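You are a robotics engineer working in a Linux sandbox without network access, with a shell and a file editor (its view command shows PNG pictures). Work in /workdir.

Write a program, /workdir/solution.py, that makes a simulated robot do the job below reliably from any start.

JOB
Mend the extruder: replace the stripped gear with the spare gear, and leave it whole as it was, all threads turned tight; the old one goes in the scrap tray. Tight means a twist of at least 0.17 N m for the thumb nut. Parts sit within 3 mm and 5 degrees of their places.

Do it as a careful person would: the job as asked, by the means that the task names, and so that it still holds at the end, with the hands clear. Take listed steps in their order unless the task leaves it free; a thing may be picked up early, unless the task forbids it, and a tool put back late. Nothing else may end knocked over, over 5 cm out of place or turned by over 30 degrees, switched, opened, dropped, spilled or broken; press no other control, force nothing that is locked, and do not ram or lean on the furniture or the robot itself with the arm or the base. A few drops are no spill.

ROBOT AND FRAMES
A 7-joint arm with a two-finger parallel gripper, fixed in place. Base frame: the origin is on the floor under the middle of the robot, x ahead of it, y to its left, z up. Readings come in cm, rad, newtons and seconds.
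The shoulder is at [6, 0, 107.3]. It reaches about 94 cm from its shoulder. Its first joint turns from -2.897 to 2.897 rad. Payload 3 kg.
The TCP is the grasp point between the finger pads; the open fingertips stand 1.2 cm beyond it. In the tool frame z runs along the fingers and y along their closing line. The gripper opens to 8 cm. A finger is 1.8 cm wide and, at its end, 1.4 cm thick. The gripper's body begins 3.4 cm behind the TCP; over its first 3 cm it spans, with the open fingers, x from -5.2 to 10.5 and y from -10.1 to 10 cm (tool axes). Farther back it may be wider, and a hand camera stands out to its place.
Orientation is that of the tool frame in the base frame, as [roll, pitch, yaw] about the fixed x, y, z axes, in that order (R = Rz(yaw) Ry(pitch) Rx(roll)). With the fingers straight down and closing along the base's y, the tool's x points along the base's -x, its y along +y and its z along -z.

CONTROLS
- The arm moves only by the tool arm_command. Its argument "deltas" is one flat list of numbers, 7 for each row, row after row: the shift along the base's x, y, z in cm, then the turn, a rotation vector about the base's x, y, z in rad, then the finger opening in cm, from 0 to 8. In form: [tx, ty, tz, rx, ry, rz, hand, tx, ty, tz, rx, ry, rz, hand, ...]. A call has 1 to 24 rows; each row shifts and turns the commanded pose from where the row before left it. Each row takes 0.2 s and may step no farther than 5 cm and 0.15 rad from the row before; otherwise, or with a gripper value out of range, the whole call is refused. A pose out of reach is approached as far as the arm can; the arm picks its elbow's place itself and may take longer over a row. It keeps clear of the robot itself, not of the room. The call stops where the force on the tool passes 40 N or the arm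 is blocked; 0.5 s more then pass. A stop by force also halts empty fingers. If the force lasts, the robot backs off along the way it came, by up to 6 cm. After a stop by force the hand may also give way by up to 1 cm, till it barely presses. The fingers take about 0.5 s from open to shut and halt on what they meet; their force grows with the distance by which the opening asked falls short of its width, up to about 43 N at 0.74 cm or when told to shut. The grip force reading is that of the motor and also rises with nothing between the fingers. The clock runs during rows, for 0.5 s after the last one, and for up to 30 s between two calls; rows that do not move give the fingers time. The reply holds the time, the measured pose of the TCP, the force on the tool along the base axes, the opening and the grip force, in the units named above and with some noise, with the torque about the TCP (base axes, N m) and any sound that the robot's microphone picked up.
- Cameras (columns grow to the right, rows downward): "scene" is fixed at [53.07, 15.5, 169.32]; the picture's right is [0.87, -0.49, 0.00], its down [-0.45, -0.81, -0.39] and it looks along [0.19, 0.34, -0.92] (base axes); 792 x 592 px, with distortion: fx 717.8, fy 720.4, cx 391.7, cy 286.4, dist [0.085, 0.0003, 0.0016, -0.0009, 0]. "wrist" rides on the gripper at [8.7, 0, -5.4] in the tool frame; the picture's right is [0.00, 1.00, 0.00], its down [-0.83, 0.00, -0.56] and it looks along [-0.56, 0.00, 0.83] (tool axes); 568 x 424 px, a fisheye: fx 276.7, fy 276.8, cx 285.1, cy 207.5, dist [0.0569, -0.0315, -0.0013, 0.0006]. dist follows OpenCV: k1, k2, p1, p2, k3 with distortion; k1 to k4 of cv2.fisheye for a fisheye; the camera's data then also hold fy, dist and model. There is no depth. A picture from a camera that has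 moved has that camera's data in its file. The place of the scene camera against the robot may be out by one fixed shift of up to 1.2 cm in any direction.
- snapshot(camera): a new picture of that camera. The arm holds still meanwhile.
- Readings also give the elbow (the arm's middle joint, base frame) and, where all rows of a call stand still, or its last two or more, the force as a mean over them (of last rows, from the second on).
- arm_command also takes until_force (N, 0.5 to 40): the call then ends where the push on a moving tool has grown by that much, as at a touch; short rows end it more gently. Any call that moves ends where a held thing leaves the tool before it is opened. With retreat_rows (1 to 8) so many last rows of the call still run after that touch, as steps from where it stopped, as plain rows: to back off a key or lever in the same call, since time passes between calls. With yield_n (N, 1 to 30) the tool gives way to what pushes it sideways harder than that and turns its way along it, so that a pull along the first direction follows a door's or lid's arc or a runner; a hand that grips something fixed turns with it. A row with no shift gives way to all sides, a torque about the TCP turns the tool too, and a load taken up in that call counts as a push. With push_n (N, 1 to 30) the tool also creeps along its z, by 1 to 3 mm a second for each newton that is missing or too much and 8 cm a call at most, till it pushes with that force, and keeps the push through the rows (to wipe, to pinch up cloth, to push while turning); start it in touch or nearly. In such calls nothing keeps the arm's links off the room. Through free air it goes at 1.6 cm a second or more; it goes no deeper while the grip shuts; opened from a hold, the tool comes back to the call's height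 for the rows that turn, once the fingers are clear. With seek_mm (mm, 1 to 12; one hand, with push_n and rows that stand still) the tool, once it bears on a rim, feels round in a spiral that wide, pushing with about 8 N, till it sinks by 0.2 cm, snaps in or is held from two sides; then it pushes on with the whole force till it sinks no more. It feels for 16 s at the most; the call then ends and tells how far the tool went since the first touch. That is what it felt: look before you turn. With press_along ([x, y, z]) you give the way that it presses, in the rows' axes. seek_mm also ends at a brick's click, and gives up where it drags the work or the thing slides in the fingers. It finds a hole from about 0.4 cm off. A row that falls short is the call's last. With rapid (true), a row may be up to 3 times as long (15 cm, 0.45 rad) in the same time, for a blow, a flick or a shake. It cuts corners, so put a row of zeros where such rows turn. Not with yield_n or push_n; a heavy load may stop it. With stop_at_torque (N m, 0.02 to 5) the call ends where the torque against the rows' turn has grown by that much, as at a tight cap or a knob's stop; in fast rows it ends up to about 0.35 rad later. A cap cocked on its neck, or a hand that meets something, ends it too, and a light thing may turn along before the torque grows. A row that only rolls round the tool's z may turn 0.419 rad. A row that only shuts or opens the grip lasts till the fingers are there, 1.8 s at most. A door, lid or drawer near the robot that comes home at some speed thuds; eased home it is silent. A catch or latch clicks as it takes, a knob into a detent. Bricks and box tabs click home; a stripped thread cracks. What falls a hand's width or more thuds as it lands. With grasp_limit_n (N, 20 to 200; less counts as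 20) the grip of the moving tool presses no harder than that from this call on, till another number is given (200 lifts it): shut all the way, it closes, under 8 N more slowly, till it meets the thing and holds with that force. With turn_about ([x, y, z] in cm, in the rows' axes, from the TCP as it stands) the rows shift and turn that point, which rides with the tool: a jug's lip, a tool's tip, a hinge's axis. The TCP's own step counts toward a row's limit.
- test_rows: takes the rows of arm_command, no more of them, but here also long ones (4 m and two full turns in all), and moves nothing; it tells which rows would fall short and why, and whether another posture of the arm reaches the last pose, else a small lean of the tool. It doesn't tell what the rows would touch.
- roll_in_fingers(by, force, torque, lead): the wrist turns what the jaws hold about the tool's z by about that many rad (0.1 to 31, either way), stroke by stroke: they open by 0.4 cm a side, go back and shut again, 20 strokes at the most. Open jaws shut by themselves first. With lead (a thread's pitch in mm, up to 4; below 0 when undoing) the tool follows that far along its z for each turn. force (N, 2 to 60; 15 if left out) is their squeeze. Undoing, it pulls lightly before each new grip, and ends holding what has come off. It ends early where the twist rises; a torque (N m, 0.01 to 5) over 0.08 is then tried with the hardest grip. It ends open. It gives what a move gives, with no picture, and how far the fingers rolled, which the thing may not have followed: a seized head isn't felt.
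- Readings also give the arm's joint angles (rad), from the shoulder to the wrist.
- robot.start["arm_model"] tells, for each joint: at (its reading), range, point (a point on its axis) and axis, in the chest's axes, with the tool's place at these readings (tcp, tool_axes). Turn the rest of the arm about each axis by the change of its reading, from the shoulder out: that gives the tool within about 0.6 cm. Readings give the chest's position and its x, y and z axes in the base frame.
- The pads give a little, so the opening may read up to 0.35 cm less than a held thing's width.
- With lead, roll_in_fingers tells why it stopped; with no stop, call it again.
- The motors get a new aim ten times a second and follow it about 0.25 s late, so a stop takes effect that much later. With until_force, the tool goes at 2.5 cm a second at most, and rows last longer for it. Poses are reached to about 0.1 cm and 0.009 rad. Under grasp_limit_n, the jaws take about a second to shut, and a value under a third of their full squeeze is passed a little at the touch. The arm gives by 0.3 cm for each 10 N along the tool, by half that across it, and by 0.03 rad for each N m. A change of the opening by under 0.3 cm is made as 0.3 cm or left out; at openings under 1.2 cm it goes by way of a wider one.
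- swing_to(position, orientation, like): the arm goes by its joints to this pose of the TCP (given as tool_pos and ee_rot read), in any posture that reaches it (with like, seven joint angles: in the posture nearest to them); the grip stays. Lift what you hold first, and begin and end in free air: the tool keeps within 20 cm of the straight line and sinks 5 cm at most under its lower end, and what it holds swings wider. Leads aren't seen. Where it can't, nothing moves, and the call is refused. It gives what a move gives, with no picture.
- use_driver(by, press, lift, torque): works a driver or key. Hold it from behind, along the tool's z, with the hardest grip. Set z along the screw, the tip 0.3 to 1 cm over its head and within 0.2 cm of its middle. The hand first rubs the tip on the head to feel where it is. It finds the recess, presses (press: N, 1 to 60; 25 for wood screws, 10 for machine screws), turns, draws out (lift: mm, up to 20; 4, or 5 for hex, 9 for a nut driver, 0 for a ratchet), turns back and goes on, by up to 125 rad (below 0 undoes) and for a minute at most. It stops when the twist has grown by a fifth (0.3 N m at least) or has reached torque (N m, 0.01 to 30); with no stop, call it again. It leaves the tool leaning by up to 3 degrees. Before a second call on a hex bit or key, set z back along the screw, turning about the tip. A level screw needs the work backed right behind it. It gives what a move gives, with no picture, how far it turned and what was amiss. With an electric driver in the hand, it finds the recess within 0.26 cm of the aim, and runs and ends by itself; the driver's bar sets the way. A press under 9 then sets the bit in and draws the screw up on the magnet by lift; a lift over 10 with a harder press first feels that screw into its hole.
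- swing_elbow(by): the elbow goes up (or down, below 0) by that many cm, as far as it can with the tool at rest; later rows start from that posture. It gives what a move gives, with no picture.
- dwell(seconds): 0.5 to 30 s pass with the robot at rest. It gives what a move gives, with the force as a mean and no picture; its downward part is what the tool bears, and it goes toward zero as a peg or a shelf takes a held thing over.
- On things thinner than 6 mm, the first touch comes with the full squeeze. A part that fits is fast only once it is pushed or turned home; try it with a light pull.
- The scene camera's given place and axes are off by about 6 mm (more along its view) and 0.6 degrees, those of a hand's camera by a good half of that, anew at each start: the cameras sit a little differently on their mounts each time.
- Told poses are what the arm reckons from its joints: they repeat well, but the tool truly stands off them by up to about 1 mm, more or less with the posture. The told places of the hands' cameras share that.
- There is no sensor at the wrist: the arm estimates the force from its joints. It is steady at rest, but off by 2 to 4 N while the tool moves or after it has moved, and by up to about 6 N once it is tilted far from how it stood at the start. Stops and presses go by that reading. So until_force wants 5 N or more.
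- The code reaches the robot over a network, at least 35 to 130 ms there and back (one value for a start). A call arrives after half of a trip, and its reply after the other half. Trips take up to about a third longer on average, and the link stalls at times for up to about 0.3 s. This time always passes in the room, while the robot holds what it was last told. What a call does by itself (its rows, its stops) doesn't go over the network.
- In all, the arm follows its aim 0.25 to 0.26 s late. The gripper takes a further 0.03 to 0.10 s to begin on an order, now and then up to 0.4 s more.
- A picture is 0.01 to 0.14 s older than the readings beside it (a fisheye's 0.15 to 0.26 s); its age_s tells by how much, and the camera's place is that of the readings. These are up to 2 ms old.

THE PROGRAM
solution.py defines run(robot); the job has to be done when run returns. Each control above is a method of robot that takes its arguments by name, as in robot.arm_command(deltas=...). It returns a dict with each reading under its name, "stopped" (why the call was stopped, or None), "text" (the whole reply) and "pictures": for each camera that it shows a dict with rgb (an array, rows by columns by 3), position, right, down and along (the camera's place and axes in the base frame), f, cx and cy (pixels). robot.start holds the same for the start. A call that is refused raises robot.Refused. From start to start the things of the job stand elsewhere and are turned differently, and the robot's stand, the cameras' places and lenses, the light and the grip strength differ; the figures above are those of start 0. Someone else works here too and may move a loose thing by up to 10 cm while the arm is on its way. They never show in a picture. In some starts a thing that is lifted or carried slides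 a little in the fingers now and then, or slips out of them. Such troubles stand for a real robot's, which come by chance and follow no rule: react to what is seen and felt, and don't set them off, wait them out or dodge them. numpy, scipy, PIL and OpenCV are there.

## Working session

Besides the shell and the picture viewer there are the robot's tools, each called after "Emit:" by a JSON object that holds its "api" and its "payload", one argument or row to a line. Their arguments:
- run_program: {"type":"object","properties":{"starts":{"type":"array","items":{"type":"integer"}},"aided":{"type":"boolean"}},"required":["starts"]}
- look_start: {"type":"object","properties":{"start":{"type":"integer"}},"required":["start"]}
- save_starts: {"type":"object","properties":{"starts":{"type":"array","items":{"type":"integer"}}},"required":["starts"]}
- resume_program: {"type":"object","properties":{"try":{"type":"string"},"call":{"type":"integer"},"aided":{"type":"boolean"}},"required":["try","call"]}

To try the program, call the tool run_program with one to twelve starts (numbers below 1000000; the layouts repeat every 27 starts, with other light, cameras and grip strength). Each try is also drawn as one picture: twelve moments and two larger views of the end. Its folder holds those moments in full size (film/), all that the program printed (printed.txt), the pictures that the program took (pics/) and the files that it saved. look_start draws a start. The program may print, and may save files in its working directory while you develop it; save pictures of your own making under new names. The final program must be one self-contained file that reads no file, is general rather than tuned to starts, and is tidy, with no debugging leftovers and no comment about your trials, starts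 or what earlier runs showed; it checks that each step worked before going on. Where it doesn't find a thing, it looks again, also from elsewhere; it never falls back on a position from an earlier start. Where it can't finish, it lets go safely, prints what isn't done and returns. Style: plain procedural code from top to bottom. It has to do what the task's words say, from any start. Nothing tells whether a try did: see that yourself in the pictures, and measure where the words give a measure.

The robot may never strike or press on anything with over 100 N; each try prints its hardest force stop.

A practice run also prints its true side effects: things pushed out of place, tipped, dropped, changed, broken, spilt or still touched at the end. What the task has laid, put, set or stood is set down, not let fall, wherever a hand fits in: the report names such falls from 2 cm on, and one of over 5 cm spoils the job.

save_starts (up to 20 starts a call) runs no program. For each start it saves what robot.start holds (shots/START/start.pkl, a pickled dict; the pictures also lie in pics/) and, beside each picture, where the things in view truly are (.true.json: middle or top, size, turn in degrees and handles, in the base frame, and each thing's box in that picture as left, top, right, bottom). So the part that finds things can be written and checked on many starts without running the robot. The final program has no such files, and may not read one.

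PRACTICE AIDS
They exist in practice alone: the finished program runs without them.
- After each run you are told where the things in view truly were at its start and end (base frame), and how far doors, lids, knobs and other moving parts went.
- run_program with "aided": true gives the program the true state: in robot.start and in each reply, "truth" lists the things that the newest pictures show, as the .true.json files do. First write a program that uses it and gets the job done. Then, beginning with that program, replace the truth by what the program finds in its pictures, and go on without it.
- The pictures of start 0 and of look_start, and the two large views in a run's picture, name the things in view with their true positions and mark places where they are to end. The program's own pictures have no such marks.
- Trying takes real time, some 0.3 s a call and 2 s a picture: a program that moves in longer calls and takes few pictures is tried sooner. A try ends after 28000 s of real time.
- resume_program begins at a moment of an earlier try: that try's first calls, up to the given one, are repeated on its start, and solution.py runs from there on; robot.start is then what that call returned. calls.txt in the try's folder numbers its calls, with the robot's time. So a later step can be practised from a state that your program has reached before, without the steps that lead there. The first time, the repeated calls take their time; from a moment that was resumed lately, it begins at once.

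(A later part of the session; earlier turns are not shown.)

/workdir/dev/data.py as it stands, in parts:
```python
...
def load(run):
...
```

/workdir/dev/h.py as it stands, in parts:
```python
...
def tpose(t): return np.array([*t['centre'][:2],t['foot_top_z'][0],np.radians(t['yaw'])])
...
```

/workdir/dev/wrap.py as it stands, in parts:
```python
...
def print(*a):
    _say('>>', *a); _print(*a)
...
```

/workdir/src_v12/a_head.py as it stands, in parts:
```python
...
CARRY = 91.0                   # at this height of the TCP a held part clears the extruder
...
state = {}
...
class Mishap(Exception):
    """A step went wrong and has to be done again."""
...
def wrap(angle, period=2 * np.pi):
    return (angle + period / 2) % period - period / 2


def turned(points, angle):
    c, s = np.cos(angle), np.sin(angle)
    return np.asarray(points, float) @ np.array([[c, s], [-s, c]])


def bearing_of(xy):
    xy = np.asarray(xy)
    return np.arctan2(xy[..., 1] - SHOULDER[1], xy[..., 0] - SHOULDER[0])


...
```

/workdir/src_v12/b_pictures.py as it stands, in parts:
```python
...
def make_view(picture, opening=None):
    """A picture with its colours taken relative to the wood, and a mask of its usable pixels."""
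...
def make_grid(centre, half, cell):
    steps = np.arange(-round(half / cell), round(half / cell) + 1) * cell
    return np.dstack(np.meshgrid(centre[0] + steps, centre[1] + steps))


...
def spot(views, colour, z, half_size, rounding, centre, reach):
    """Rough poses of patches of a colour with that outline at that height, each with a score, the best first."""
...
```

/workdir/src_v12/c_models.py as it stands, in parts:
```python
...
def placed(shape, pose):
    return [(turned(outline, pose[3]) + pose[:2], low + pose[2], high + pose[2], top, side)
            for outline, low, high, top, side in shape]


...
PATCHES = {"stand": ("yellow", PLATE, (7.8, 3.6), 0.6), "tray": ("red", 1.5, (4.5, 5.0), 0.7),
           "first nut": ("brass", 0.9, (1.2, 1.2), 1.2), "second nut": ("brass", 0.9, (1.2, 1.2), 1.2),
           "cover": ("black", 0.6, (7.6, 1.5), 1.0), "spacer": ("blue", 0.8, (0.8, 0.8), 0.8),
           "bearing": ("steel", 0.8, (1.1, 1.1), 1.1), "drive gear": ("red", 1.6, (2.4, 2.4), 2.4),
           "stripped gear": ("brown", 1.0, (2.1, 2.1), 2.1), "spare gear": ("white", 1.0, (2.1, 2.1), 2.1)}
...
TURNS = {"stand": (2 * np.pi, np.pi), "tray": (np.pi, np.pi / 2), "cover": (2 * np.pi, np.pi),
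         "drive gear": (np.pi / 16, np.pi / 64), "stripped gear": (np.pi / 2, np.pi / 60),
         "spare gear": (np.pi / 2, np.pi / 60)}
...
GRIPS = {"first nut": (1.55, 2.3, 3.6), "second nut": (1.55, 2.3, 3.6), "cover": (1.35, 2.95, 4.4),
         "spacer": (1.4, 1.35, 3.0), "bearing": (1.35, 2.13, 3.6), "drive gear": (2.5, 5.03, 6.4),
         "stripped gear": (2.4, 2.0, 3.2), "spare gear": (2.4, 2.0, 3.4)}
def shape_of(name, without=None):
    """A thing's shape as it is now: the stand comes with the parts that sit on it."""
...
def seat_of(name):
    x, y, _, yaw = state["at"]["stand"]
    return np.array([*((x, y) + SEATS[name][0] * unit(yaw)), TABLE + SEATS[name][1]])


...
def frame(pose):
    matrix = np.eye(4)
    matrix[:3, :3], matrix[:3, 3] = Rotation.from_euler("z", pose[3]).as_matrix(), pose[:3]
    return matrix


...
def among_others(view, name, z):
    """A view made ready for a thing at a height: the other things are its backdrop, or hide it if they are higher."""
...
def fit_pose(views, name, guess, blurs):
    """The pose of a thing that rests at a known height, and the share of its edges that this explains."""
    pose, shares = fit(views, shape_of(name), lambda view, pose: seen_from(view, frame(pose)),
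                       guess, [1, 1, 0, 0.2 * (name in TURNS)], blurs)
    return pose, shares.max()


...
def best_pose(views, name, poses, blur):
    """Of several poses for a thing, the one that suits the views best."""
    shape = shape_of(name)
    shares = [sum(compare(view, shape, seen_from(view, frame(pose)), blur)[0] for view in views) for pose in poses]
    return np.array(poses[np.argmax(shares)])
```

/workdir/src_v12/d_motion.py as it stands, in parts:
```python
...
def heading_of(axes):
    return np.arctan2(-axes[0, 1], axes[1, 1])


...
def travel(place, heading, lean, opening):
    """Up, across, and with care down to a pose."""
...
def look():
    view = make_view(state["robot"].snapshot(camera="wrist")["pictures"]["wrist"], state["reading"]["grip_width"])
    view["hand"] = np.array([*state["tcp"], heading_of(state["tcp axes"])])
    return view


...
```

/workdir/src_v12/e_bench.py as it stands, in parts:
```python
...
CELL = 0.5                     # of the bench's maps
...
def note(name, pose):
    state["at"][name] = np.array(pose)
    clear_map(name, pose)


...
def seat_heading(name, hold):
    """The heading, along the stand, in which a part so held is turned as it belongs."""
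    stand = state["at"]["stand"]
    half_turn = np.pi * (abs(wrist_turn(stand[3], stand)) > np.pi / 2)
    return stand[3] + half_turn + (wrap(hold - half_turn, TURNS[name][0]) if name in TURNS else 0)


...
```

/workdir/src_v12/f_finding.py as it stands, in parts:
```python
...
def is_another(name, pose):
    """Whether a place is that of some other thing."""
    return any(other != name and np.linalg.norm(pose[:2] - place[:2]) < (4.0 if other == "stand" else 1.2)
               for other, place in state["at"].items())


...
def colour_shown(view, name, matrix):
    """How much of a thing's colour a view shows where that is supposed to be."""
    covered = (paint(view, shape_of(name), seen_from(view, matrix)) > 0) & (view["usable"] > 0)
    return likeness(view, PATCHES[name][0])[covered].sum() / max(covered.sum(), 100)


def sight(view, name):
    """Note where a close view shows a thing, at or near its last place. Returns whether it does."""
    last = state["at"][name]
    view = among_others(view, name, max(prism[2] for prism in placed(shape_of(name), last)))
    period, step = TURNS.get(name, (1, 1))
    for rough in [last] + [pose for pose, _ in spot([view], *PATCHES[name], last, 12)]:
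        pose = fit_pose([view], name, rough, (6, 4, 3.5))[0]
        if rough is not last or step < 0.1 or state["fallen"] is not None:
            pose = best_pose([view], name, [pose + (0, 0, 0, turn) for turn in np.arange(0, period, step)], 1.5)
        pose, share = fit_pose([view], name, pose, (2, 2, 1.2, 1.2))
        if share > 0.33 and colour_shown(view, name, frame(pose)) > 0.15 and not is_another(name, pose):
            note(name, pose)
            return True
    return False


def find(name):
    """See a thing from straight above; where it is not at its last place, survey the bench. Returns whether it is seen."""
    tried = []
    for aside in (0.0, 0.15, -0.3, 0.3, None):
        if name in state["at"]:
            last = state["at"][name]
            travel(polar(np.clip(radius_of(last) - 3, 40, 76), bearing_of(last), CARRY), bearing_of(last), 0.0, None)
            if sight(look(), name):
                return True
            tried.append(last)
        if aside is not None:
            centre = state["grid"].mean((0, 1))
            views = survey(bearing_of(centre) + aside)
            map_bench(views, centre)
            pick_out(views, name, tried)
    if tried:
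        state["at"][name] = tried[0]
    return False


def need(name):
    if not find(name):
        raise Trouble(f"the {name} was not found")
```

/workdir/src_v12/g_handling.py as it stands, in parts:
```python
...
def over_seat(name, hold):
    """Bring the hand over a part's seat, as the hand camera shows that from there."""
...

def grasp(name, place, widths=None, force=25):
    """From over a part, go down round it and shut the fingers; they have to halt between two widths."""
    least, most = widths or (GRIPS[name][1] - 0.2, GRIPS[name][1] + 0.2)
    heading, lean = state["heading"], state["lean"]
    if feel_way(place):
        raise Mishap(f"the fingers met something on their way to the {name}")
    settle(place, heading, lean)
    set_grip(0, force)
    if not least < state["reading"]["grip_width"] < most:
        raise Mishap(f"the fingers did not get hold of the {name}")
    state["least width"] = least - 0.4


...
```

```bash
cd /workdir && cat src/d_motion.py; cat dev/h.py; grep -n "over_seat" src/*.py; awk '$1>=380 && $1<=520' runs/037_start497/trace.txt | cut -c1-150
```

```text
# ---------------------------------------------------------------- moving the arm

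def tool_axes(heading, lean=0.0):
    """Fingers down and the camera facing along the heading; a lean tips the fingers forward."""
    return Rotation.from_euler("yz", [-lean, heading]).as_matrix() @ np.diag([-1.0, 1.0, -1.0])


def wrist_turn(heading, places):
    """How far a heading turns the wrist's last joint from the middle of its range."""
    return wrap(heading - bearing_of(places) - np.pi / 4)


def wrist_of(places, heading, lean):
    """Where the forearm ends, with the TCP at each of these places."""
    along = tool_axes(heading, lean)[:, 2]
    outward = (places - (*SHOULDER, 0)) * (1, 1, 0)
    outward = outward - (outward @ along)[..., None] * along
    return places - 21.4 * along - 8.8 * outward / np.linalg.norm(outward, axis=-1, keepdims=True)


def overreach(places, heading, lean):
    """How much too short the arm is for each of these places."""
    return np.linalg.norm(wrist_of(places, heading, lean) - (*SHOULDER, 107.3), axis=-1) - 70.8


def within_reach(places, heading, lean):
    return (overreach(places, heading, lean) < 0) & (radius_of(places) > 38) & (abs(wrist_turn(heading, places)) < 2.6)


def take_reading(reply):
    state["reading"] = reply
    state["tcp"] = np.array(reply["tool_pos"], float)
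    state["tcp axes"] = Rotation.from_euler("xyz", reply["ee_rot"]).as_matrix()
    return reply


def heading_of(axes):
    return np.arctan2(-axes[0, 1], axes[1, 1])


def aim_from_reading():
    """Take the measured pose for the commanded one, as the robot does after a stop."""
    axes = state["tcp axes"]
    state["aim"], state["aim axes"], state["heading"] = state["tcp"].copy(), axes, heading_of(axes)
    state["lean"] = np.arctan2(axes[:2, 2] @ unit(state["heading"]), -axes[2, 2])


def line(place=None, heading=None, lean=None, opening=None, step=4.0, turn=0.135, rest=0):
    """Waypoints from the commanded pose straight to another, and so many more that rest there."""
    place = state["aim"] if place is None else place
    heading = state["heading"] if heading is None else heading
    swing = (wrist_turn(heading, place) - wrist_turn(state["heading"], state["aim"])
             + wrap(bearing_of(place) - bearing_of(state["aim"])))
    begin = np.array([*state["aim"], state["heading"], state["lean"]])
    way = np.array([*(place - state["aim"]), swing, 0 if lean is None else lean - state["lean"]])
    count = int(np.ceil(max(np.linalg.norm(way[:3]) / step, np.linalg.norm(way[3:]) / turn, 1)))
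    poses = [begin + way * min(k / count, 1) for k in range(1, count + rest + 1)]
    return [(pose[:3], pose[3], pose[4], state["opening"] if opening is None else opening) for pose in poses]


def has_slipped():
    return state["held"] and state["reading"]["grip_width"] < state["least width"]


def follow(waypoints, **options):
    """Run one row for each (place, heading, lean, opening). Returns why it was stopped, if it was."""
    for first in range(0, len(waypoints), 24):
        begin, rows = state["aim"], []
        for place, heading, lean, opening in waypoints[first:first + 24]:
            shift = np.round(place - state["aim"], 2)
            turn = np.round(Rotation.from_matrix(tool_axes(heading, lean) @ state["aim axes"].T).as_rotvec(), 3)
            rows += [*shift, *turn, opening]
            state["aim"] = state["aim"] + shift
            state["aim axes"] = Rotation.from_rotvec(turn).as_matrix() @ state["aim axes"]
            state.update(heading=heading, lean=lean, opening=opening)
        try:
            reply = take_reading(state["robot"].arm_command(deltas=[float(value) for value in rows], **options))
        except state["robot"].Refused as refusal:
            aim_from_reading()
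            raise Mishap(f"a move was refused: {refusal}")
        stopped = reply["stopped"] or next((key for key in reply if key.startswith("out of reach")), None)
        if stopped:
            way = state["aim"] - begin
            if "row's line" in stopped and way @ way > 1e-4:
                state["aim"] = begin + way * ((state["tcp"] - begin) @ way) / (way @ way)
            else:
                aim_from_reading()
        if has_slipped():
            raise Mishap(f"the {state['held']} slipped from the fingers")
        if stopped:
            return stopped
    return None


def go(waypoints):
    """Follow waypoints through free air."""
    stopped = follow(waypoints)
    if stopped:
        raise Mishap("the arm was stopped: " + stopped)


def move(place=None, heading=None, lean=None, opening=None, **pace):
    go(line(place, heading, lean, opening, **pace))


def settle(place, heading, lean):
    """Go to a pose nearby, and make up for what the arm falls short of it."""
    move(place, heading, lean, step=1.0, rest=2)
    aim_from_reading()
    move(place, heading, lean, rest=2)


def feel_way(place, force=8.0, step=0.5):
    """Go straight to a place. Returns whether something was in the way."""
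    return bool(follow(line(place, step=step), until_force=force))


def feel_to(z, *manner):
    return feel_way(np.array([*state["aim"][:2], z]), *manner)


def set_grip(opening, force=25):
    follow(line(opening=opening), grasp_limit_n=force)


def rise(z=CARRY):
    if state["aim"][2] < z - 0.3:
        move(np.array([*state["aim"][:2], z]), step=2.5)


def straighten():
    """Get the empty hand up and a little back, with the fingers straight down."""
    rise()
    move(polar(min(radius_of(state["aim"]), 72), bearing_of(state["aim"]), state["aim"][2]), None, 0.0)


def cross(place, heading, lean, opening=None, rest=0):
    """Go across to over a place. A held part is carried low where there is room, as it would bounce far from high up."""
    waypoints = line(place, heading, lean, opening, step=1.6 if state["held"] else 4.0, rest=rest)
    needed, rows = carrying_heights(waypoints), np.arange(len(waypoints))
    needed[-1] = max(needed[-1], place[2])
    heights = (needed - 1.5 * np.maximum(abs(rows[:, None] - rows) - 1, 0)).max(1)
    rise(heights[0])
    heights = np.maximum(heights, state["aim"][2] - 1.5 * (rows + 1))
    go([(np.array([*spot[:2], z]), *posture) for (spot, *posture), z in zip(waypoints, heights)])


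def travel(place, heading, lean, opening):
    """Up, across, and with care down to a pose."""
    far = np.linalg.norm(place[:2] - state["aim"][:2]) > 1.5 or abs(wrap(heading - state["heading"])) > 0.3
    if far and (state["held"] or max(abs(lean), abs(state["lean"])) > 0.1):
        spot = np.array([*turning_place(place[:2], heading, lean), LOW_CARRY])
        cross(spot, state["heading"], state["lean"])
        cross(spot, heading, lean)
        cross(place, heading, lean, opening, rest=2)
    else:
        if far:
            rise()
        move(np.array([*place[:2], max(place[2], min(state["aim"][2], CARRY))]), heading, lean, opening, rest=2)
    if state["aim"][2] > place[2] + 0.3 and feel_to(place[2]):
        raise Mishap("something is in the hand's way")
    settle(place, heading, lean)


def look():
    view = make_view(state["robot"].snapshot(camera="wrist")["pictures"]["wrist"], state["reading"]["grip_width"])
    view["hand"] = np.array([*state["tcp"], heading_of(state["tcp axes"])])
    return view


def unfold(bearing):
    """Face along a bearing, high over the bench, with the wrist unwound and the elbow up.

    An arm that is caught behind the mast on the robot's stand goes round that, and in over the shoulder.
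    """
    robot, place, wrist = state["robot"], polar(50, bearing, 106), state["reading"]["joint angles"][6]
    follow([(state["aim"], state["heading"] + turn, state["lean"], 8.0) for turn in np.linspace(0, wrist, 24)])
    way = [*(place - state["aim"]).tolist(), 0, 0, 0, 8.0]
    if bearing_of(state["aim"]) > 1.9 and "would fall short" in robot.test_rows(deltas=way):
        for radius, side, z in ((48, 2.35, 112), (48, 2.7, 112), (42, 3.05, 118), (10, 3.1, 138), (10, 2, 138), (12, 1, 138)):
            follow(line(polar(radius, side, z), side))
    follow(line(place, bearing, 0.0))
    try:
        take_reading(robot.swing_to(
            position=place.tolist(), orientation=Rotation.from_matrix(tool_axes(bearing)).as_euler("xyz").tolist(),
            like=[float(bearing), 0, 0, 2.1, 0, 1.0, 0]))
        aim_from_reading()
    except robot.Refused:
        move(place, bearing, 0.0)
exec(open('env.py').read())
import time
NM={'thumb nut':'first nut','gear cover':'cover','axle spacer':'spacer','thrust bearing':'bearing','drive gear':'drive gear','stripped gear':'stripped gear','spare gear':'spare gear','scrap tray':'tray','extruder stand':'stand'}
def overlay(v,shape,M,k=2,m=10):
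    rel=seen_from(v,M); px=lens(v,corners_of(shape,rel)); lo=np.clip(px.min(0)-m,0,(560,416)).astype(int); w=(*lo,*np.clip(px.max(0)+m,lo+8,(568,424)).astype(int))
    c=paint(v,shape,rel,w,k)
    im=cv2.resize((255*(v['rgb'][w[1]:w[3],w[0]:w[2]]/255.)**.7).astype(np.uint8),None,fx=k,fy=k,interpolation=cv2.INTER_CUBIC)
    e=(c!=np.roll(c,1,0))|(c!=np.roll(c,1,1)); im[e]=im[e]//2+np.uint8([0,127,127]); return im
def tpose(t): return np.array([*t['centre'][:2],t['foot_top_z'][0],np.radians(t['yaw'])])
def restore(d):
    state.update(d['state']); v=make_view(d['pic'],d['pose']['grip_width']); v['hand']=np.array([*state['tcp'],heading_of(state['tcp axes'])]); return v
src/g_handling.py:14:def over_seat(name, hold):
src/g_handling.py:108:    over_seat(name, -STROKE / 2 if "nut" in name else cover_hold() if name == "cover" else holds_of(name)[0])
src/g_handling.py:220:        over_seat(name, STROKE / 2 if nut else state["hold"])
src/g_handling.py:239:    over_seat("cover", cover_hold())
381 753s onseat bearing 4 0.08 share 0.83 TRUE [54.2, 59.5, 84.5] foot 84.1 tilt 0
381 753s done put_on bearing  [51.68 55.63 91.97] 
385 762s sight spacer OK z 91 share 0.68 [48.57 46.47 76.    3.67] err [ 0.03 -0.07] yaw 0.0 tilt 0.0
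390 770s sight spacer OK z 83 share 0.62 [48.54 46.52 76.    3.67] err [ 0.04 -0.01] yaw 0.0 tilt 0.0
397 782s done pick_up spacer  [48.55 46.57 77.36] 
404 794s sight stand OK z 91 share 0.69 [52.14 60.94 76.    5.67] err [-0.02 -0.06] yaw 0.1 tilt 0.0
410 806s touch put_on:spacer/thread_on/feel_to goal 84.30 [51.44 61.43 84.96] [0.3, 0.0, 2.2]
410 806s done thread_on spacer 0.0 [51.44 61.43 84.96] 
413 809s onseat spacer 1 0 share 0.44 TRUE [51.5, 61.4, 84.3] foot 83.6 tilt 0
413 809s done put_on spacer  [51.48 61.39 90.96] 
417 816s sight cover OK z 91 share 0.42 [54.61 44.37 76.    5.23] err [-0.53 -2.25] yaw 0.4 tilt 0.0
422 826s sight cover OK z 83 share 0.34 [54.64 44.46 76.    5.23] err [-2.25 -0.03] yaw 0.5 tilt 0.0
429 838s done pick_up cover  [54.66 44.47 77.33] 
436 848s sight stand OK z 91 share 0.78 [52.13 60.92 76.    5.67] err [-0.02 -0.03] yaw 0.1 tilt 0.0
442 859s touch put_on:cover/thread_on/feel_to goal 85.75 [52.2  61.02 87.07] [1.2, -1.2, 2.7]
446 864s touch put_on:cover/thread_on/feel_to goal 85.75 [52.15 60.96 87.07] [0.0, -1.2, 1.7]
450 869s touch put_on:cover/thread_on/feel_to goal 85.75 [52.23 60.79 87.06] [-0.5, 0.3, 2.1]
454 874s touch put_on:cover/thread_on/feel_to goal 85.75 [52.04 60.85 87.07] [0.0, -0.1, 1.8]
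458 879s touch put_on:cover/thread_on/feel_to goal 85.75 [52.25 60.94 87.05] [0.5, 0.5, 1.9]
462 884s touch put_on:cover/thread_on/feel_to goal 85.75 [51.96 61.04 87.07] [0.4, 0.5, 1.1]
466 888s touch put_on:cover/thread_on/feel_to goal 85.75 [52.26 60.86 87.04] [-1.7, -0.8, 1.2]
467 889s done thread_on cover  [52.27 60.82 87.35] 
468 892s parking cover (array([63.1, 46.9, 77.4]), '1.57 lean 0.00')
477 910s touch put_on:cover/park:cover/feel_for_table/feel_to goal 77.26 [63.12 46.97 77.52] [0.7, 0.8, 2.5]
480 913s sight cover OK z 83 share 0.36 [63.16 47.09 76.   -1.57] err [-2.11 -0.06] yaw 0.1 tilt 0.0
480 913s done park cover  [63.09 46.95 83.49] 
480 913s >> Trying again: the cover has to be gripped anew.
486 924s sight cover OK z 91 share 0.47 [63.06 48.01 76.   -1.57] err [-0.79 -0.89] yaw 0.2 tilt 0.0
491 933s sight cover OK z 83 share 0.42 [63.13 48.33 76.   -1.57] err [-0.87 -0.02] yaw 0.2 tilt 0.0
498 945s done pick_up cover  [63.12 48.34 77.32] 
505 958s sight stand OK z 91 share 0.77 [52.16 60.92 76.    5.68] err [-0.04 -0.05] yaw 0.2 tilt 0.0
511 968s touch put_on:cover/thread_on/feel_to goal 85.75 [52.14 60.99 88.31] [-0.3, -1.2, 1.3]
515 972s touch put_on:cover/thread_on/feel_to goal 85.75 [52.14 60.99 88.3 ] [-0.5, -0.2, 2.0]
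519 978s touch put_on:cover/thread_on/feel_to goal 85.75 [52.26 60.9  88.31] [0.3, 0.8, 1.1]
```

```bash
cd /workdir && python3 - <<'E'
p='src/g_handling.py'; s=open(p).read()
old=s[s.index('def over_seat'):s.index('def grasp(')]
new='''def over_seat(name, hold):
    """Bring the hand over a part's seat, once a look from there agrees about its place."""
    before = np.zeros(3)
    for _ in range(6):
        place = np.array([*seat_of(name)[:2], CARRY])
        heading = bearing_of(place) + hold if "nut" in name else seat_heading(name, hold)
        travel(place, heading, 0.0, None if state["held"] else GRIPS[name][2])
        if np.linalg.norm(place - before) < 0.6:
            return
        if not sight(look(), "stand"):
            need("stand")
        before = place
    raise Mishap("the extruder does not stay in its place")


'''
open(p,'w').write(s.replace(old,new))
p='src/f_finding.py'; s=open(p).read()
old=s[s.index('def sight'):s.index('def find(')]
new='''def sight(view, name):
    """Note where a close view shows a thing, at or near its last place. Returns whether it does.

    A poor fit stands only if no other is clearly better.
    """
    last, found, wanted = state["at"][name], None, 0.33
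    view = among_others(view, name, max(prism[2] for prism in placed(shape_of(name), last)))
    period, step = TURNS.get(name, (1, 1))
    for rough in [last] + [pose for pose, _ in spot([view], *PATCHES[name], last, 12)]:
        pose = fit_pose([view], name, rough, (6, 4, 3.5))[0]
        if rough is not last or step < 0.1 or state["fallen"] is not None:
            pose = best_pose([view], name, [pose + (0, 0, 0, turn) for turn in np.arange(0, period, step)], 1.5)
        pose, share = fit_pose([view], name, pose, (2, 2, 1.2, 1.2))
        if share > wanted and colour_shown(view, name, frame(pose)) > 0.15 and not is_another(name, pose):
            found, wanted = pose, share + 0.15
            if share > 0.7:
                break
    if found is not None:
        note(name, found)
    return found is not None


'''
open(p,'w').write(s.replace(old,new))
E
cat > dev/t39.py <<'E'
exec(open('h.py').read())
import re,pickle,copy
TN={'first nut':'thumb nut','second nut':'thumb nut','cover':'gear cover','spacer':'axle spacer','bearing':'thrust bearing','tray':'scrap tray','stand':'extruder stand'}
last={}
_f=fit_pose
for f in sorted(glob.glob('/workdir/runs/'+sys.argv[1]+'/trace.txt')):
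    todo=[]
    for l in open(f):
        m=re.match(r'(\d+) \S+ sight (.*) (OK|FAILED) z (\d+) share (\S+) (\[.*?\])(.*)',l)
        if m and float(m[5])<float(sys.argv[2]) and m[3]=='OK': todo.append((int(m[1]),m[2],m[5],m[7]))
    if not todo: continue
    L=pickle.load(open(f[:-9]+'log.pkl','rb'))
    for c,name,sh,err in todo:
        q=L[c][1]
        if 'state' not in q: print('no state',c); continue
        state.update(copy.deepcopy(q['state'])); state['grid']=make_grid((60,40),50,CELL); state['heights']=np.zeros(state['grid'].shape[:2])
        p=dict(q['pictures']['wrist']); p['rgb']=cv2.imdecode(p['rgb'],1)
        v=make_view(p,q['grip_width']); v['hand']=np.array([*state['tcp'],heading_of(state['tcp axes'])])
        t0=time.time(); ok=sight(v,name); P=state['at'][name]
        T=[t for t in q.get('truth',[]) if t['name']==TN.get(name,name) and 'centre' in t]
        e=''
        if T:
            t=tpose(min(T,key=lambda t:np.linalg.norm(np.array(t['centre'][:2])-P[:2]))); e=(turned(P[:2]-t[:2],-v['hand'][3]),round(np.degrees(wrap(P[3]-t[3],TURNS.get(name,(1e-9,))[0])),1))
        print(f[14:-10],c,name,sh,err,'->',ok,e,'%.1fs'%(time.time()-t0),flush=True)
E
cd dev && export OMP_NUM_THREADS=1 OPENBLAS_NUM_THREADS=1 && (python3 t39.py '037_*' 0.6 > /tmp/o1 2>&1 & python3 t39.py '033_*' 0.56 > /tmp/o2 2>&1; wait); cat /tmp/o1 /tmp/o2 | sed 's/array//'
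```

```text
Traceback (most recent call last):
  File "/workdir/dev/t39.py", line 18, in <module>
    v=make_view(p,q['grip_width']); v['hand']=np.([*state['tcp'],heading_of(state['tcp axes'])])
                  ~^^^^^^^^^^^^^^
KeyError: 'grip_width'
Traceback (most recent call last):
  File "/workdir/dev/t39.py", line 18, in <module>
    v=make_view(p,q['grip_width']); v['hand']=np.([*state['tcp'],heading_of(state['tcp axes'])])
                  ~^^^^^^^^^^^^^^
KeyError: 'grip_width'
```

```bash
cd /workdir/dev && sed -i "s/q\['grip_width'\]/L[c-1][1].get('grip_width',8)/" t39.py && export OMP_NUM_THREADS=1 OPENBLAS_NUM_THREADS=1 && (python3 t39.py '037_*' 0.6 > /tmp/o1 2>&1 & python3 t39.py '033_*' 0.56 > /tmp/o2 2>&1; wait); cat /tmp/o1 /tmp/o2 | sed 's/array//'
```

```text
037_start486 37 spare gear 0.59  err [0.02 0.05] yaw -37.1 tilt 0.0 -> True (([0.02, 0.05]), np.float64(-37.1)) 0.4s
037_start486 254 cover 0.59  err [ 0.12 -0.06] yaw -0.3 tilt 0.0 -> True (([ 0.12, -0.06]), np.float64(-0.3)) 1.3s
037_start486 398 drive gear 0.51  err [0.03 0.02] yaw 0.0 tilt 0.0 -> True (([0.03, 0.02]), np.float64(0.0)) 0.4s
037_start486 509 cover 0.56  err [ 0.14 -0.05] yaw -0.3 tilt 0.0 -> True (([ 0.14, -0.05]), np.float64(-0.3)) 1.2s
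037_start486 541 second nut 0.59  err [0.02 0.07] yaw 0.0 tilt 0.0 -> True (([0.02, 0.07]), np.float64(0.0)) 0.1s
037_start486 612 first nut 0.56  err [0.03 0.11] yaw 0.0 tilt 0.0 -> True (([0.03, 0.11]), np.float64(0.0)) 0.2s
037_start491 29 tray 0.36  err [0.35 0.79] yaw 89.9 tilt 0.0 -> True (([-0.13,  0.08]), np.float64(0.2)) 0.7s
037_start491 238 tray 0.44  err [0.38 0.76] yaw -89.8 tilt 0.0 -> True (([-0.09,  0.08]), np.float64(0.3)) 0.7s
037_start491 582 stand 0.59  err [0.03 0.03] yaw 0.3 tilt 0.0 -> True (([0.03, 0.03]), np.float64(0.3)) 5.4s
037_start496 497 stand 0.49  err [-0.04 -0.05] yaw 0.2 tilt 0.0 -> True (([-0.04, -0.05]), np.float64(0.2)) 5.4s
037_start497 242 drive gear 0.53  err [-0.01 -0.04] yaw -0.1 tilt 0.0 -> True (([-0.01, -0.04]), np.float64(-0.1)) 0.5s
037_start497 314 drive gear 0.48  err [ 0.   -0.05] yaw -0.2 tilt 0.0 -> True (([ 0.  , -0.05]), np.float64(-0.2)) 0.4s
037_start497 417 cover 0.42  err [-0.53 -2.25] yaw 0.4 tilt 0.0 -> True (([-0.01,  0.08]), np.float64(0.4)) 0.5s
037_start497 422 cover 0.34  err [-2.25 -0.03] yaw 0.5 tilt 0.0 -> True (([-0.02, -0.03]), np.float64(0.5)) 0.6s
037_start497 480 cover 0.36  err [-2.11 -0.06] yaw 0.1 tilt 0.0 -> True (([-0.04, -0.05]), np.float64(0.2)) 0.6s
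037_start497 486 cover 0.47  err [-0.79 -0.89] yaw 0.2 tilt 0.0 -> True (([0.03, 0.09]), np.float64(0.2)) 0.6s
037_start497 491 cover 0.42  err [-0.87 -0.02] yaw 0.2 tilt 0.0 -> True (([ 0.03, -0.02]), np.float64(0.2)) 0.7s
037_start497 547 cover 0.55  err [-0.14  0.03] yaw 0.1 tilt 0.0 -> True (([0.06, 0.03]), np.float64(0.0)) 0.7s
037_start502 174 spacer 0.57  err [-0.03 -0.02] yaw 0.0 tilt 0.0 -> True (([-0.03, -0.02]), np.float64(0.0)) 0.1s
037_start502 201 stand 0.59  err [0.01 0.02] yaw -0.1 tilt 0.0 -> True (([0.01, 0.02]), np.float64(-0.1)) 4.7s
037_start502 218 drive gear 0.53  err [-0.02  0.02] yaw -0.4 tilt 0.0 -> True (([-0.02,  0.02]), np.float64(-0.4)) 0.9s
037_start502 223 stand 0.59  err [-0.    0.03] yaw -0.2 tilt 0.0 -> True (([-0.  ,  0.03]), np.float64(-0.2)) 3.9s
037_start502 308 stand 0.56  err [-0.01  0.01] yaw -0.0 tilt 0.0 -> True (([-0.01,  0.01]), np.float64(-0.0)) 3.0s
037_start503 114 first nut 0.57  err [0.07 0.06] yaw 0.0 tilt 0.0 -> True (([0.07, 0.06]), np.float64(0.0)) 0.1s
037_start503 276 drive gear 0.50  err [-0.04  0.03] yaw -0.1 tilt 0.0 -> True (([-0.04,  0.03]), np.float64(-0.1)) 0.5s
037_start503 365 drive gear 0.58  err [-0.12 -0.1 ] yaw 1.5 tilt 0.0 -> True (([-0.12, -0.1 ]), np.float64(1.5)) 0.3s
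037_start503 370 drive gear 0.45  err [-0.07  0.03] yaw -0.1 tilt 0.0 -> True (([-0.07,  0.03]), np.float64(-0.1)) 0.5s
037_start503 446 spacer 0.59  err [ 0.11 -0.05] yaw 0.0 tilt 0.0 -> True (([ 0.11, -0.05]), np.float64(0.0)) 0.1s
037_start505 176 spacer 0.56  err [0.04 0.  ] yaw 0.0 tilt 0.0 -> True (([0.04, 0.  ]), np.float64(0.0)) 0.1s
037_start505 220 drive gear 0.57  err [ 0.08 -0.  ] yaw -0.4 tilt 0.0 -> True (([ 0.08, -0.  ]), np.float64(-0.4)) 0.6s
037_start505 260 spare gear 0.55  err [0.05 0.02] yaw -0.1 tilt 0.0 -> True (([0.05, 0.02]), np.float64(-0.1)) 0.7s
037_start505 295 drive gear 0.57  err [ 0.08 -0.01] yaw -0.4 tilt 0.0 -> True (([ 0.08, -0.01]), np.float64(-0.4)) 0.6s
037_start505 376 spacer 0.58  err [0.03 0.  ] yaw 0.0 tilt 0.0 -> True (([0.03, 0.  ]), np.float64(0.0)) 0.1s
037_start505 437 second nut 0.58  err [0.   0.02] yaw -0.0 tilt 0.0 -> True (([0.  , 0.02]), np.float64(-0.0)) 0.1s
037_start505 525 stand 0.58  err [ 0.05 -0.07] yaw -0.3 tilt 0.0 -> True (([ 0.05, -0.07]), np.float64(-0.3)) 5.3s
037_start511 486 second nut 0.59  err [-0.02  0.09] yaw -0.0 tilt 0.0 -> True (([-0.02,  0.09]), np.float64(-0.0)) 0.1s
037_start512 50 stand 0.43  err [-0.01 -0.09] yaw -0.3 tilt 0.0 -> True (([-0.01, -0.09]), np.float64(-0.3)) 2.6s
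037_start512 261 drive gear 0.56  err [-0.07  0.  ] yaw -0.3 tilt 0.0 -> True (([-0.07,  0.  ]), np.float64(-0.3)) 0.4s
037_start512 335 drive gear 0.56  err [-0.09 -0.01] yaw -0.2 tilt 0.0 -> True (([-0.09, -0.01]), np.float64(-0.2)) 0.4s
037_start512 351 stand 0.58  err [-0.06  0.03] yaw -0.3 tilt 0.0 -> True (([-0.06,  0.03]), np.float64(-0.3)) 2.2s
037_start512 647 stand 0.34  err [-0.07  0.02] yaw -0.5 tilt 0.0 -> True (([-0.07,  0.02]), np.float64(-0.5)) 1.1s
037_start512 689 cover 0.45  err [ 2.72 -0.02] yaw -0.1 tilt 0.0 -> True (([-0.07, -0.01]), np.float64(-0.2)) 0.7s
037_start512 695 cover 0.46  err [1.2  1.34] yaw -0.1 tilt 0.0 -> True (([-0.03, -0.  ]), np.float64(-0.1)) 0.7s
037_start512 700 cover 0.48  err [ 1.4  -0.03] yaw -0.1 tilt 0.0 -> True (([-0.02, -0.02]), np.float64(-0.1)) 0.7s
037_start512 763 stand 0.36  err [-0.04  0.02] yaw -0.5 tilt 0.0 -> True (([-0.04,  0.02]), np.float64(-0.5)) 1.1s
037_start512 805 cover 0.49  err [ 0.93 -0.02] yaw -0.2 tilt 0.0 -> True (([-0.01, -0.03]), np.float64(-0.1)) 0.7s
037_start530 217 second nut 0.56  err [-0.01 -0.01] yaw -0.0 tilt 0.0 -> True (([-0.01, -0.01]), np.float64(-0.0)) 0.1s
037_start530 306 drive gear 0.43  err [-0.04  0.02] yaw 0.2 tilt 0.0 -> True (([-0.04,  0.02]), np.float64(0.2)) 1.2s
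037_start530 378 drive gear 0.44  err [-0.01  0.01] yaw 0.2 tilt 0.0 -> True (([-0.01,  0.01]), np.float64(0.2)) 1.3s
037_start530 533 second nut 0.58  err [0.03 0.  ] yaw -0.0 tilt 0.0 -> True (([0.03, 0.  ]), np.float64(-0.0)) 0.2s
033_start271 530 stripped gear 0.46  err [-0.27  0.03] yaw 41.7 tilt 0.0 -> True (([-0.27,  0.03]), np.float64(41.7)) 0.4s
033_start271 534 stripped gear 0.47  err [-0.23  0.02] yaw 27.4 tilt 0.0 -> True (([-0.23,  0.02]), np.float64(27.4)) 0.4s
033_start271 544 stripped gear 0.52  err [-0.34  0.  ] yaw -11.7 tilt 0.0 -> True (([-0.34,  0.  ]), np.float64(-11.7)) 0.4s
033_start271 581 spare gear 0.51  err [-0.03 -0.04] yaw 0.6 tilt 0.0 -> True (([-0.03, -0.04]), np.float64(0.6)) 0.6s
033_start274 534 drive gear 0.55  err [-0.03  0.01] yaw -0.1 tilt 0.0 -> True (([-0.03,  0.01]), np.float64(-0.1)) 0.4s
033_start276 781 second nut 0.53  err [-0.05  0.02] yaw 0.0 tilt 0.0 -> True (([-0.05,  0.02]), np.float64(0.0)) 0.1s
033_start277 559 stripped gear 0.41  err [-0.08  0.07] yaw 0.0 tilt 0.0 -> True (([-0.08,  0.07]), np.float64(0.0)) 0.7s
033_start279 353 stand 0.49  err [0.02 0.03] yaw 0.1 tilt 0.0 -> True (([0.02, 0.03]), np.float64(0.1)) 1.9s
033_start279 379 stand 0.49  err [0.01 0.02] yaw 0.1 tilt 0.0 -> True (([0.01, 0.02]), np.float64(0.1)) 2.9s
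033_start279 457 spare gear 0.50  err [-0.03 -0.01] yaw 0.3 tilt 0.0 -> True (([-0.03, -0.01]), np.float64(0.3)) 0.6s
033_start279 489 drive gear 0.49  err [ 0.01 -0.02] yaw -0.0 tilt 0.0 -> True (([ 0.01, -0.02]), np.float64(-0.0)) 0.4s
033_start279 721 second nut 0.50  err [0.05 0.08] yaw -0.0 tilt 0.0 -> True (([0.05, 0.08]), np.float64(-0.0)) 0.1s
033_start280 224 drive gear 0.50  err [-0.03 -0.  ] yaw -0.1 tilt 0.0 -> True (([-0.03, -0.  ]), np.float64(-0.1)) 0.8s
033_start280 369 spare gear 0.55  err [0.06 0.06] yaw 38.6 tilt 0.0 -> True (([0.06, 0.06]), np.float64(38.6)) 0.5s
033_start280 401 drive gear 0.52  err [-0.02  0.01] yaw -0.1 tilt 0.0 -> True (([-0.02,  0.01]), np.float64(-0.1)) 0.3s
033_start280 500 spacer 0.35  err [-1.02 -0.23] yaw 0.0 tilt 0.0 -> True (([-1.02, -0.23]), np.float64(0.0)) 0.1s
033_start280 884 stand 0.48  err [ 0.02 -0.05] yaw 0.4 tilt 0.0 -> True (([ 0.02, -0.05]), np.float64(0.4)) 2.0s
033_start280 952 stand 0.49  err [ 0.03 -0.1 ] yaw -0.3 tilt 0.0 -> True (([ 0.03, -0.1 ]), np.float64(-0.3)) 2.5s
033_start280 1020 stand 0.47  err [-0.03 -0.03] yaw -0.4 tilt 0.0 -> True (([-0.03, -0.03]), np.float64(-0.4)) 2.6s
033_start285 248 spacer 0.55  err [ 0.   -0.01] yaw 0.0 tilt 0.0 -> True (([ 0.  , -0.01]), np.float64(0.0)) 0.1s
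033_start285 663 drive gear 0.53  err [ 0.05 -0.05] yaw -0.1 tilt 0.0 -> True (([ 0.05, -0.05]), np.float64(-0.1)) 1.1s
033_start285 697 drive gear 0.55  err [0.05 0.03] yaw 0.0 tilt 0.0 -> True (([0.05, 0.03]), np.float64(0.0)) 0.9s
033_start286 344 drive gear 0.38  err [0.2  0.12] yaw -0.8 tilt 30.0 -> True (([0.2 , 0.12]), np.float64(-0.8)) 0.8s
033_start286 354 drive gear 0.40  err [0.08 0.  ] yaw -4.0 tilt 30.0 -> True (([0.08, 0.  ]), np.float64(-4.0)) 0.6s
033_start291 351 stripped gear 0.35  err [ 0.04 -0.  ] yaw -26.7 tilt 0.0 -> True (([ 0.04, -0.  ]), np.float64(-26.7)) 0.8s
```

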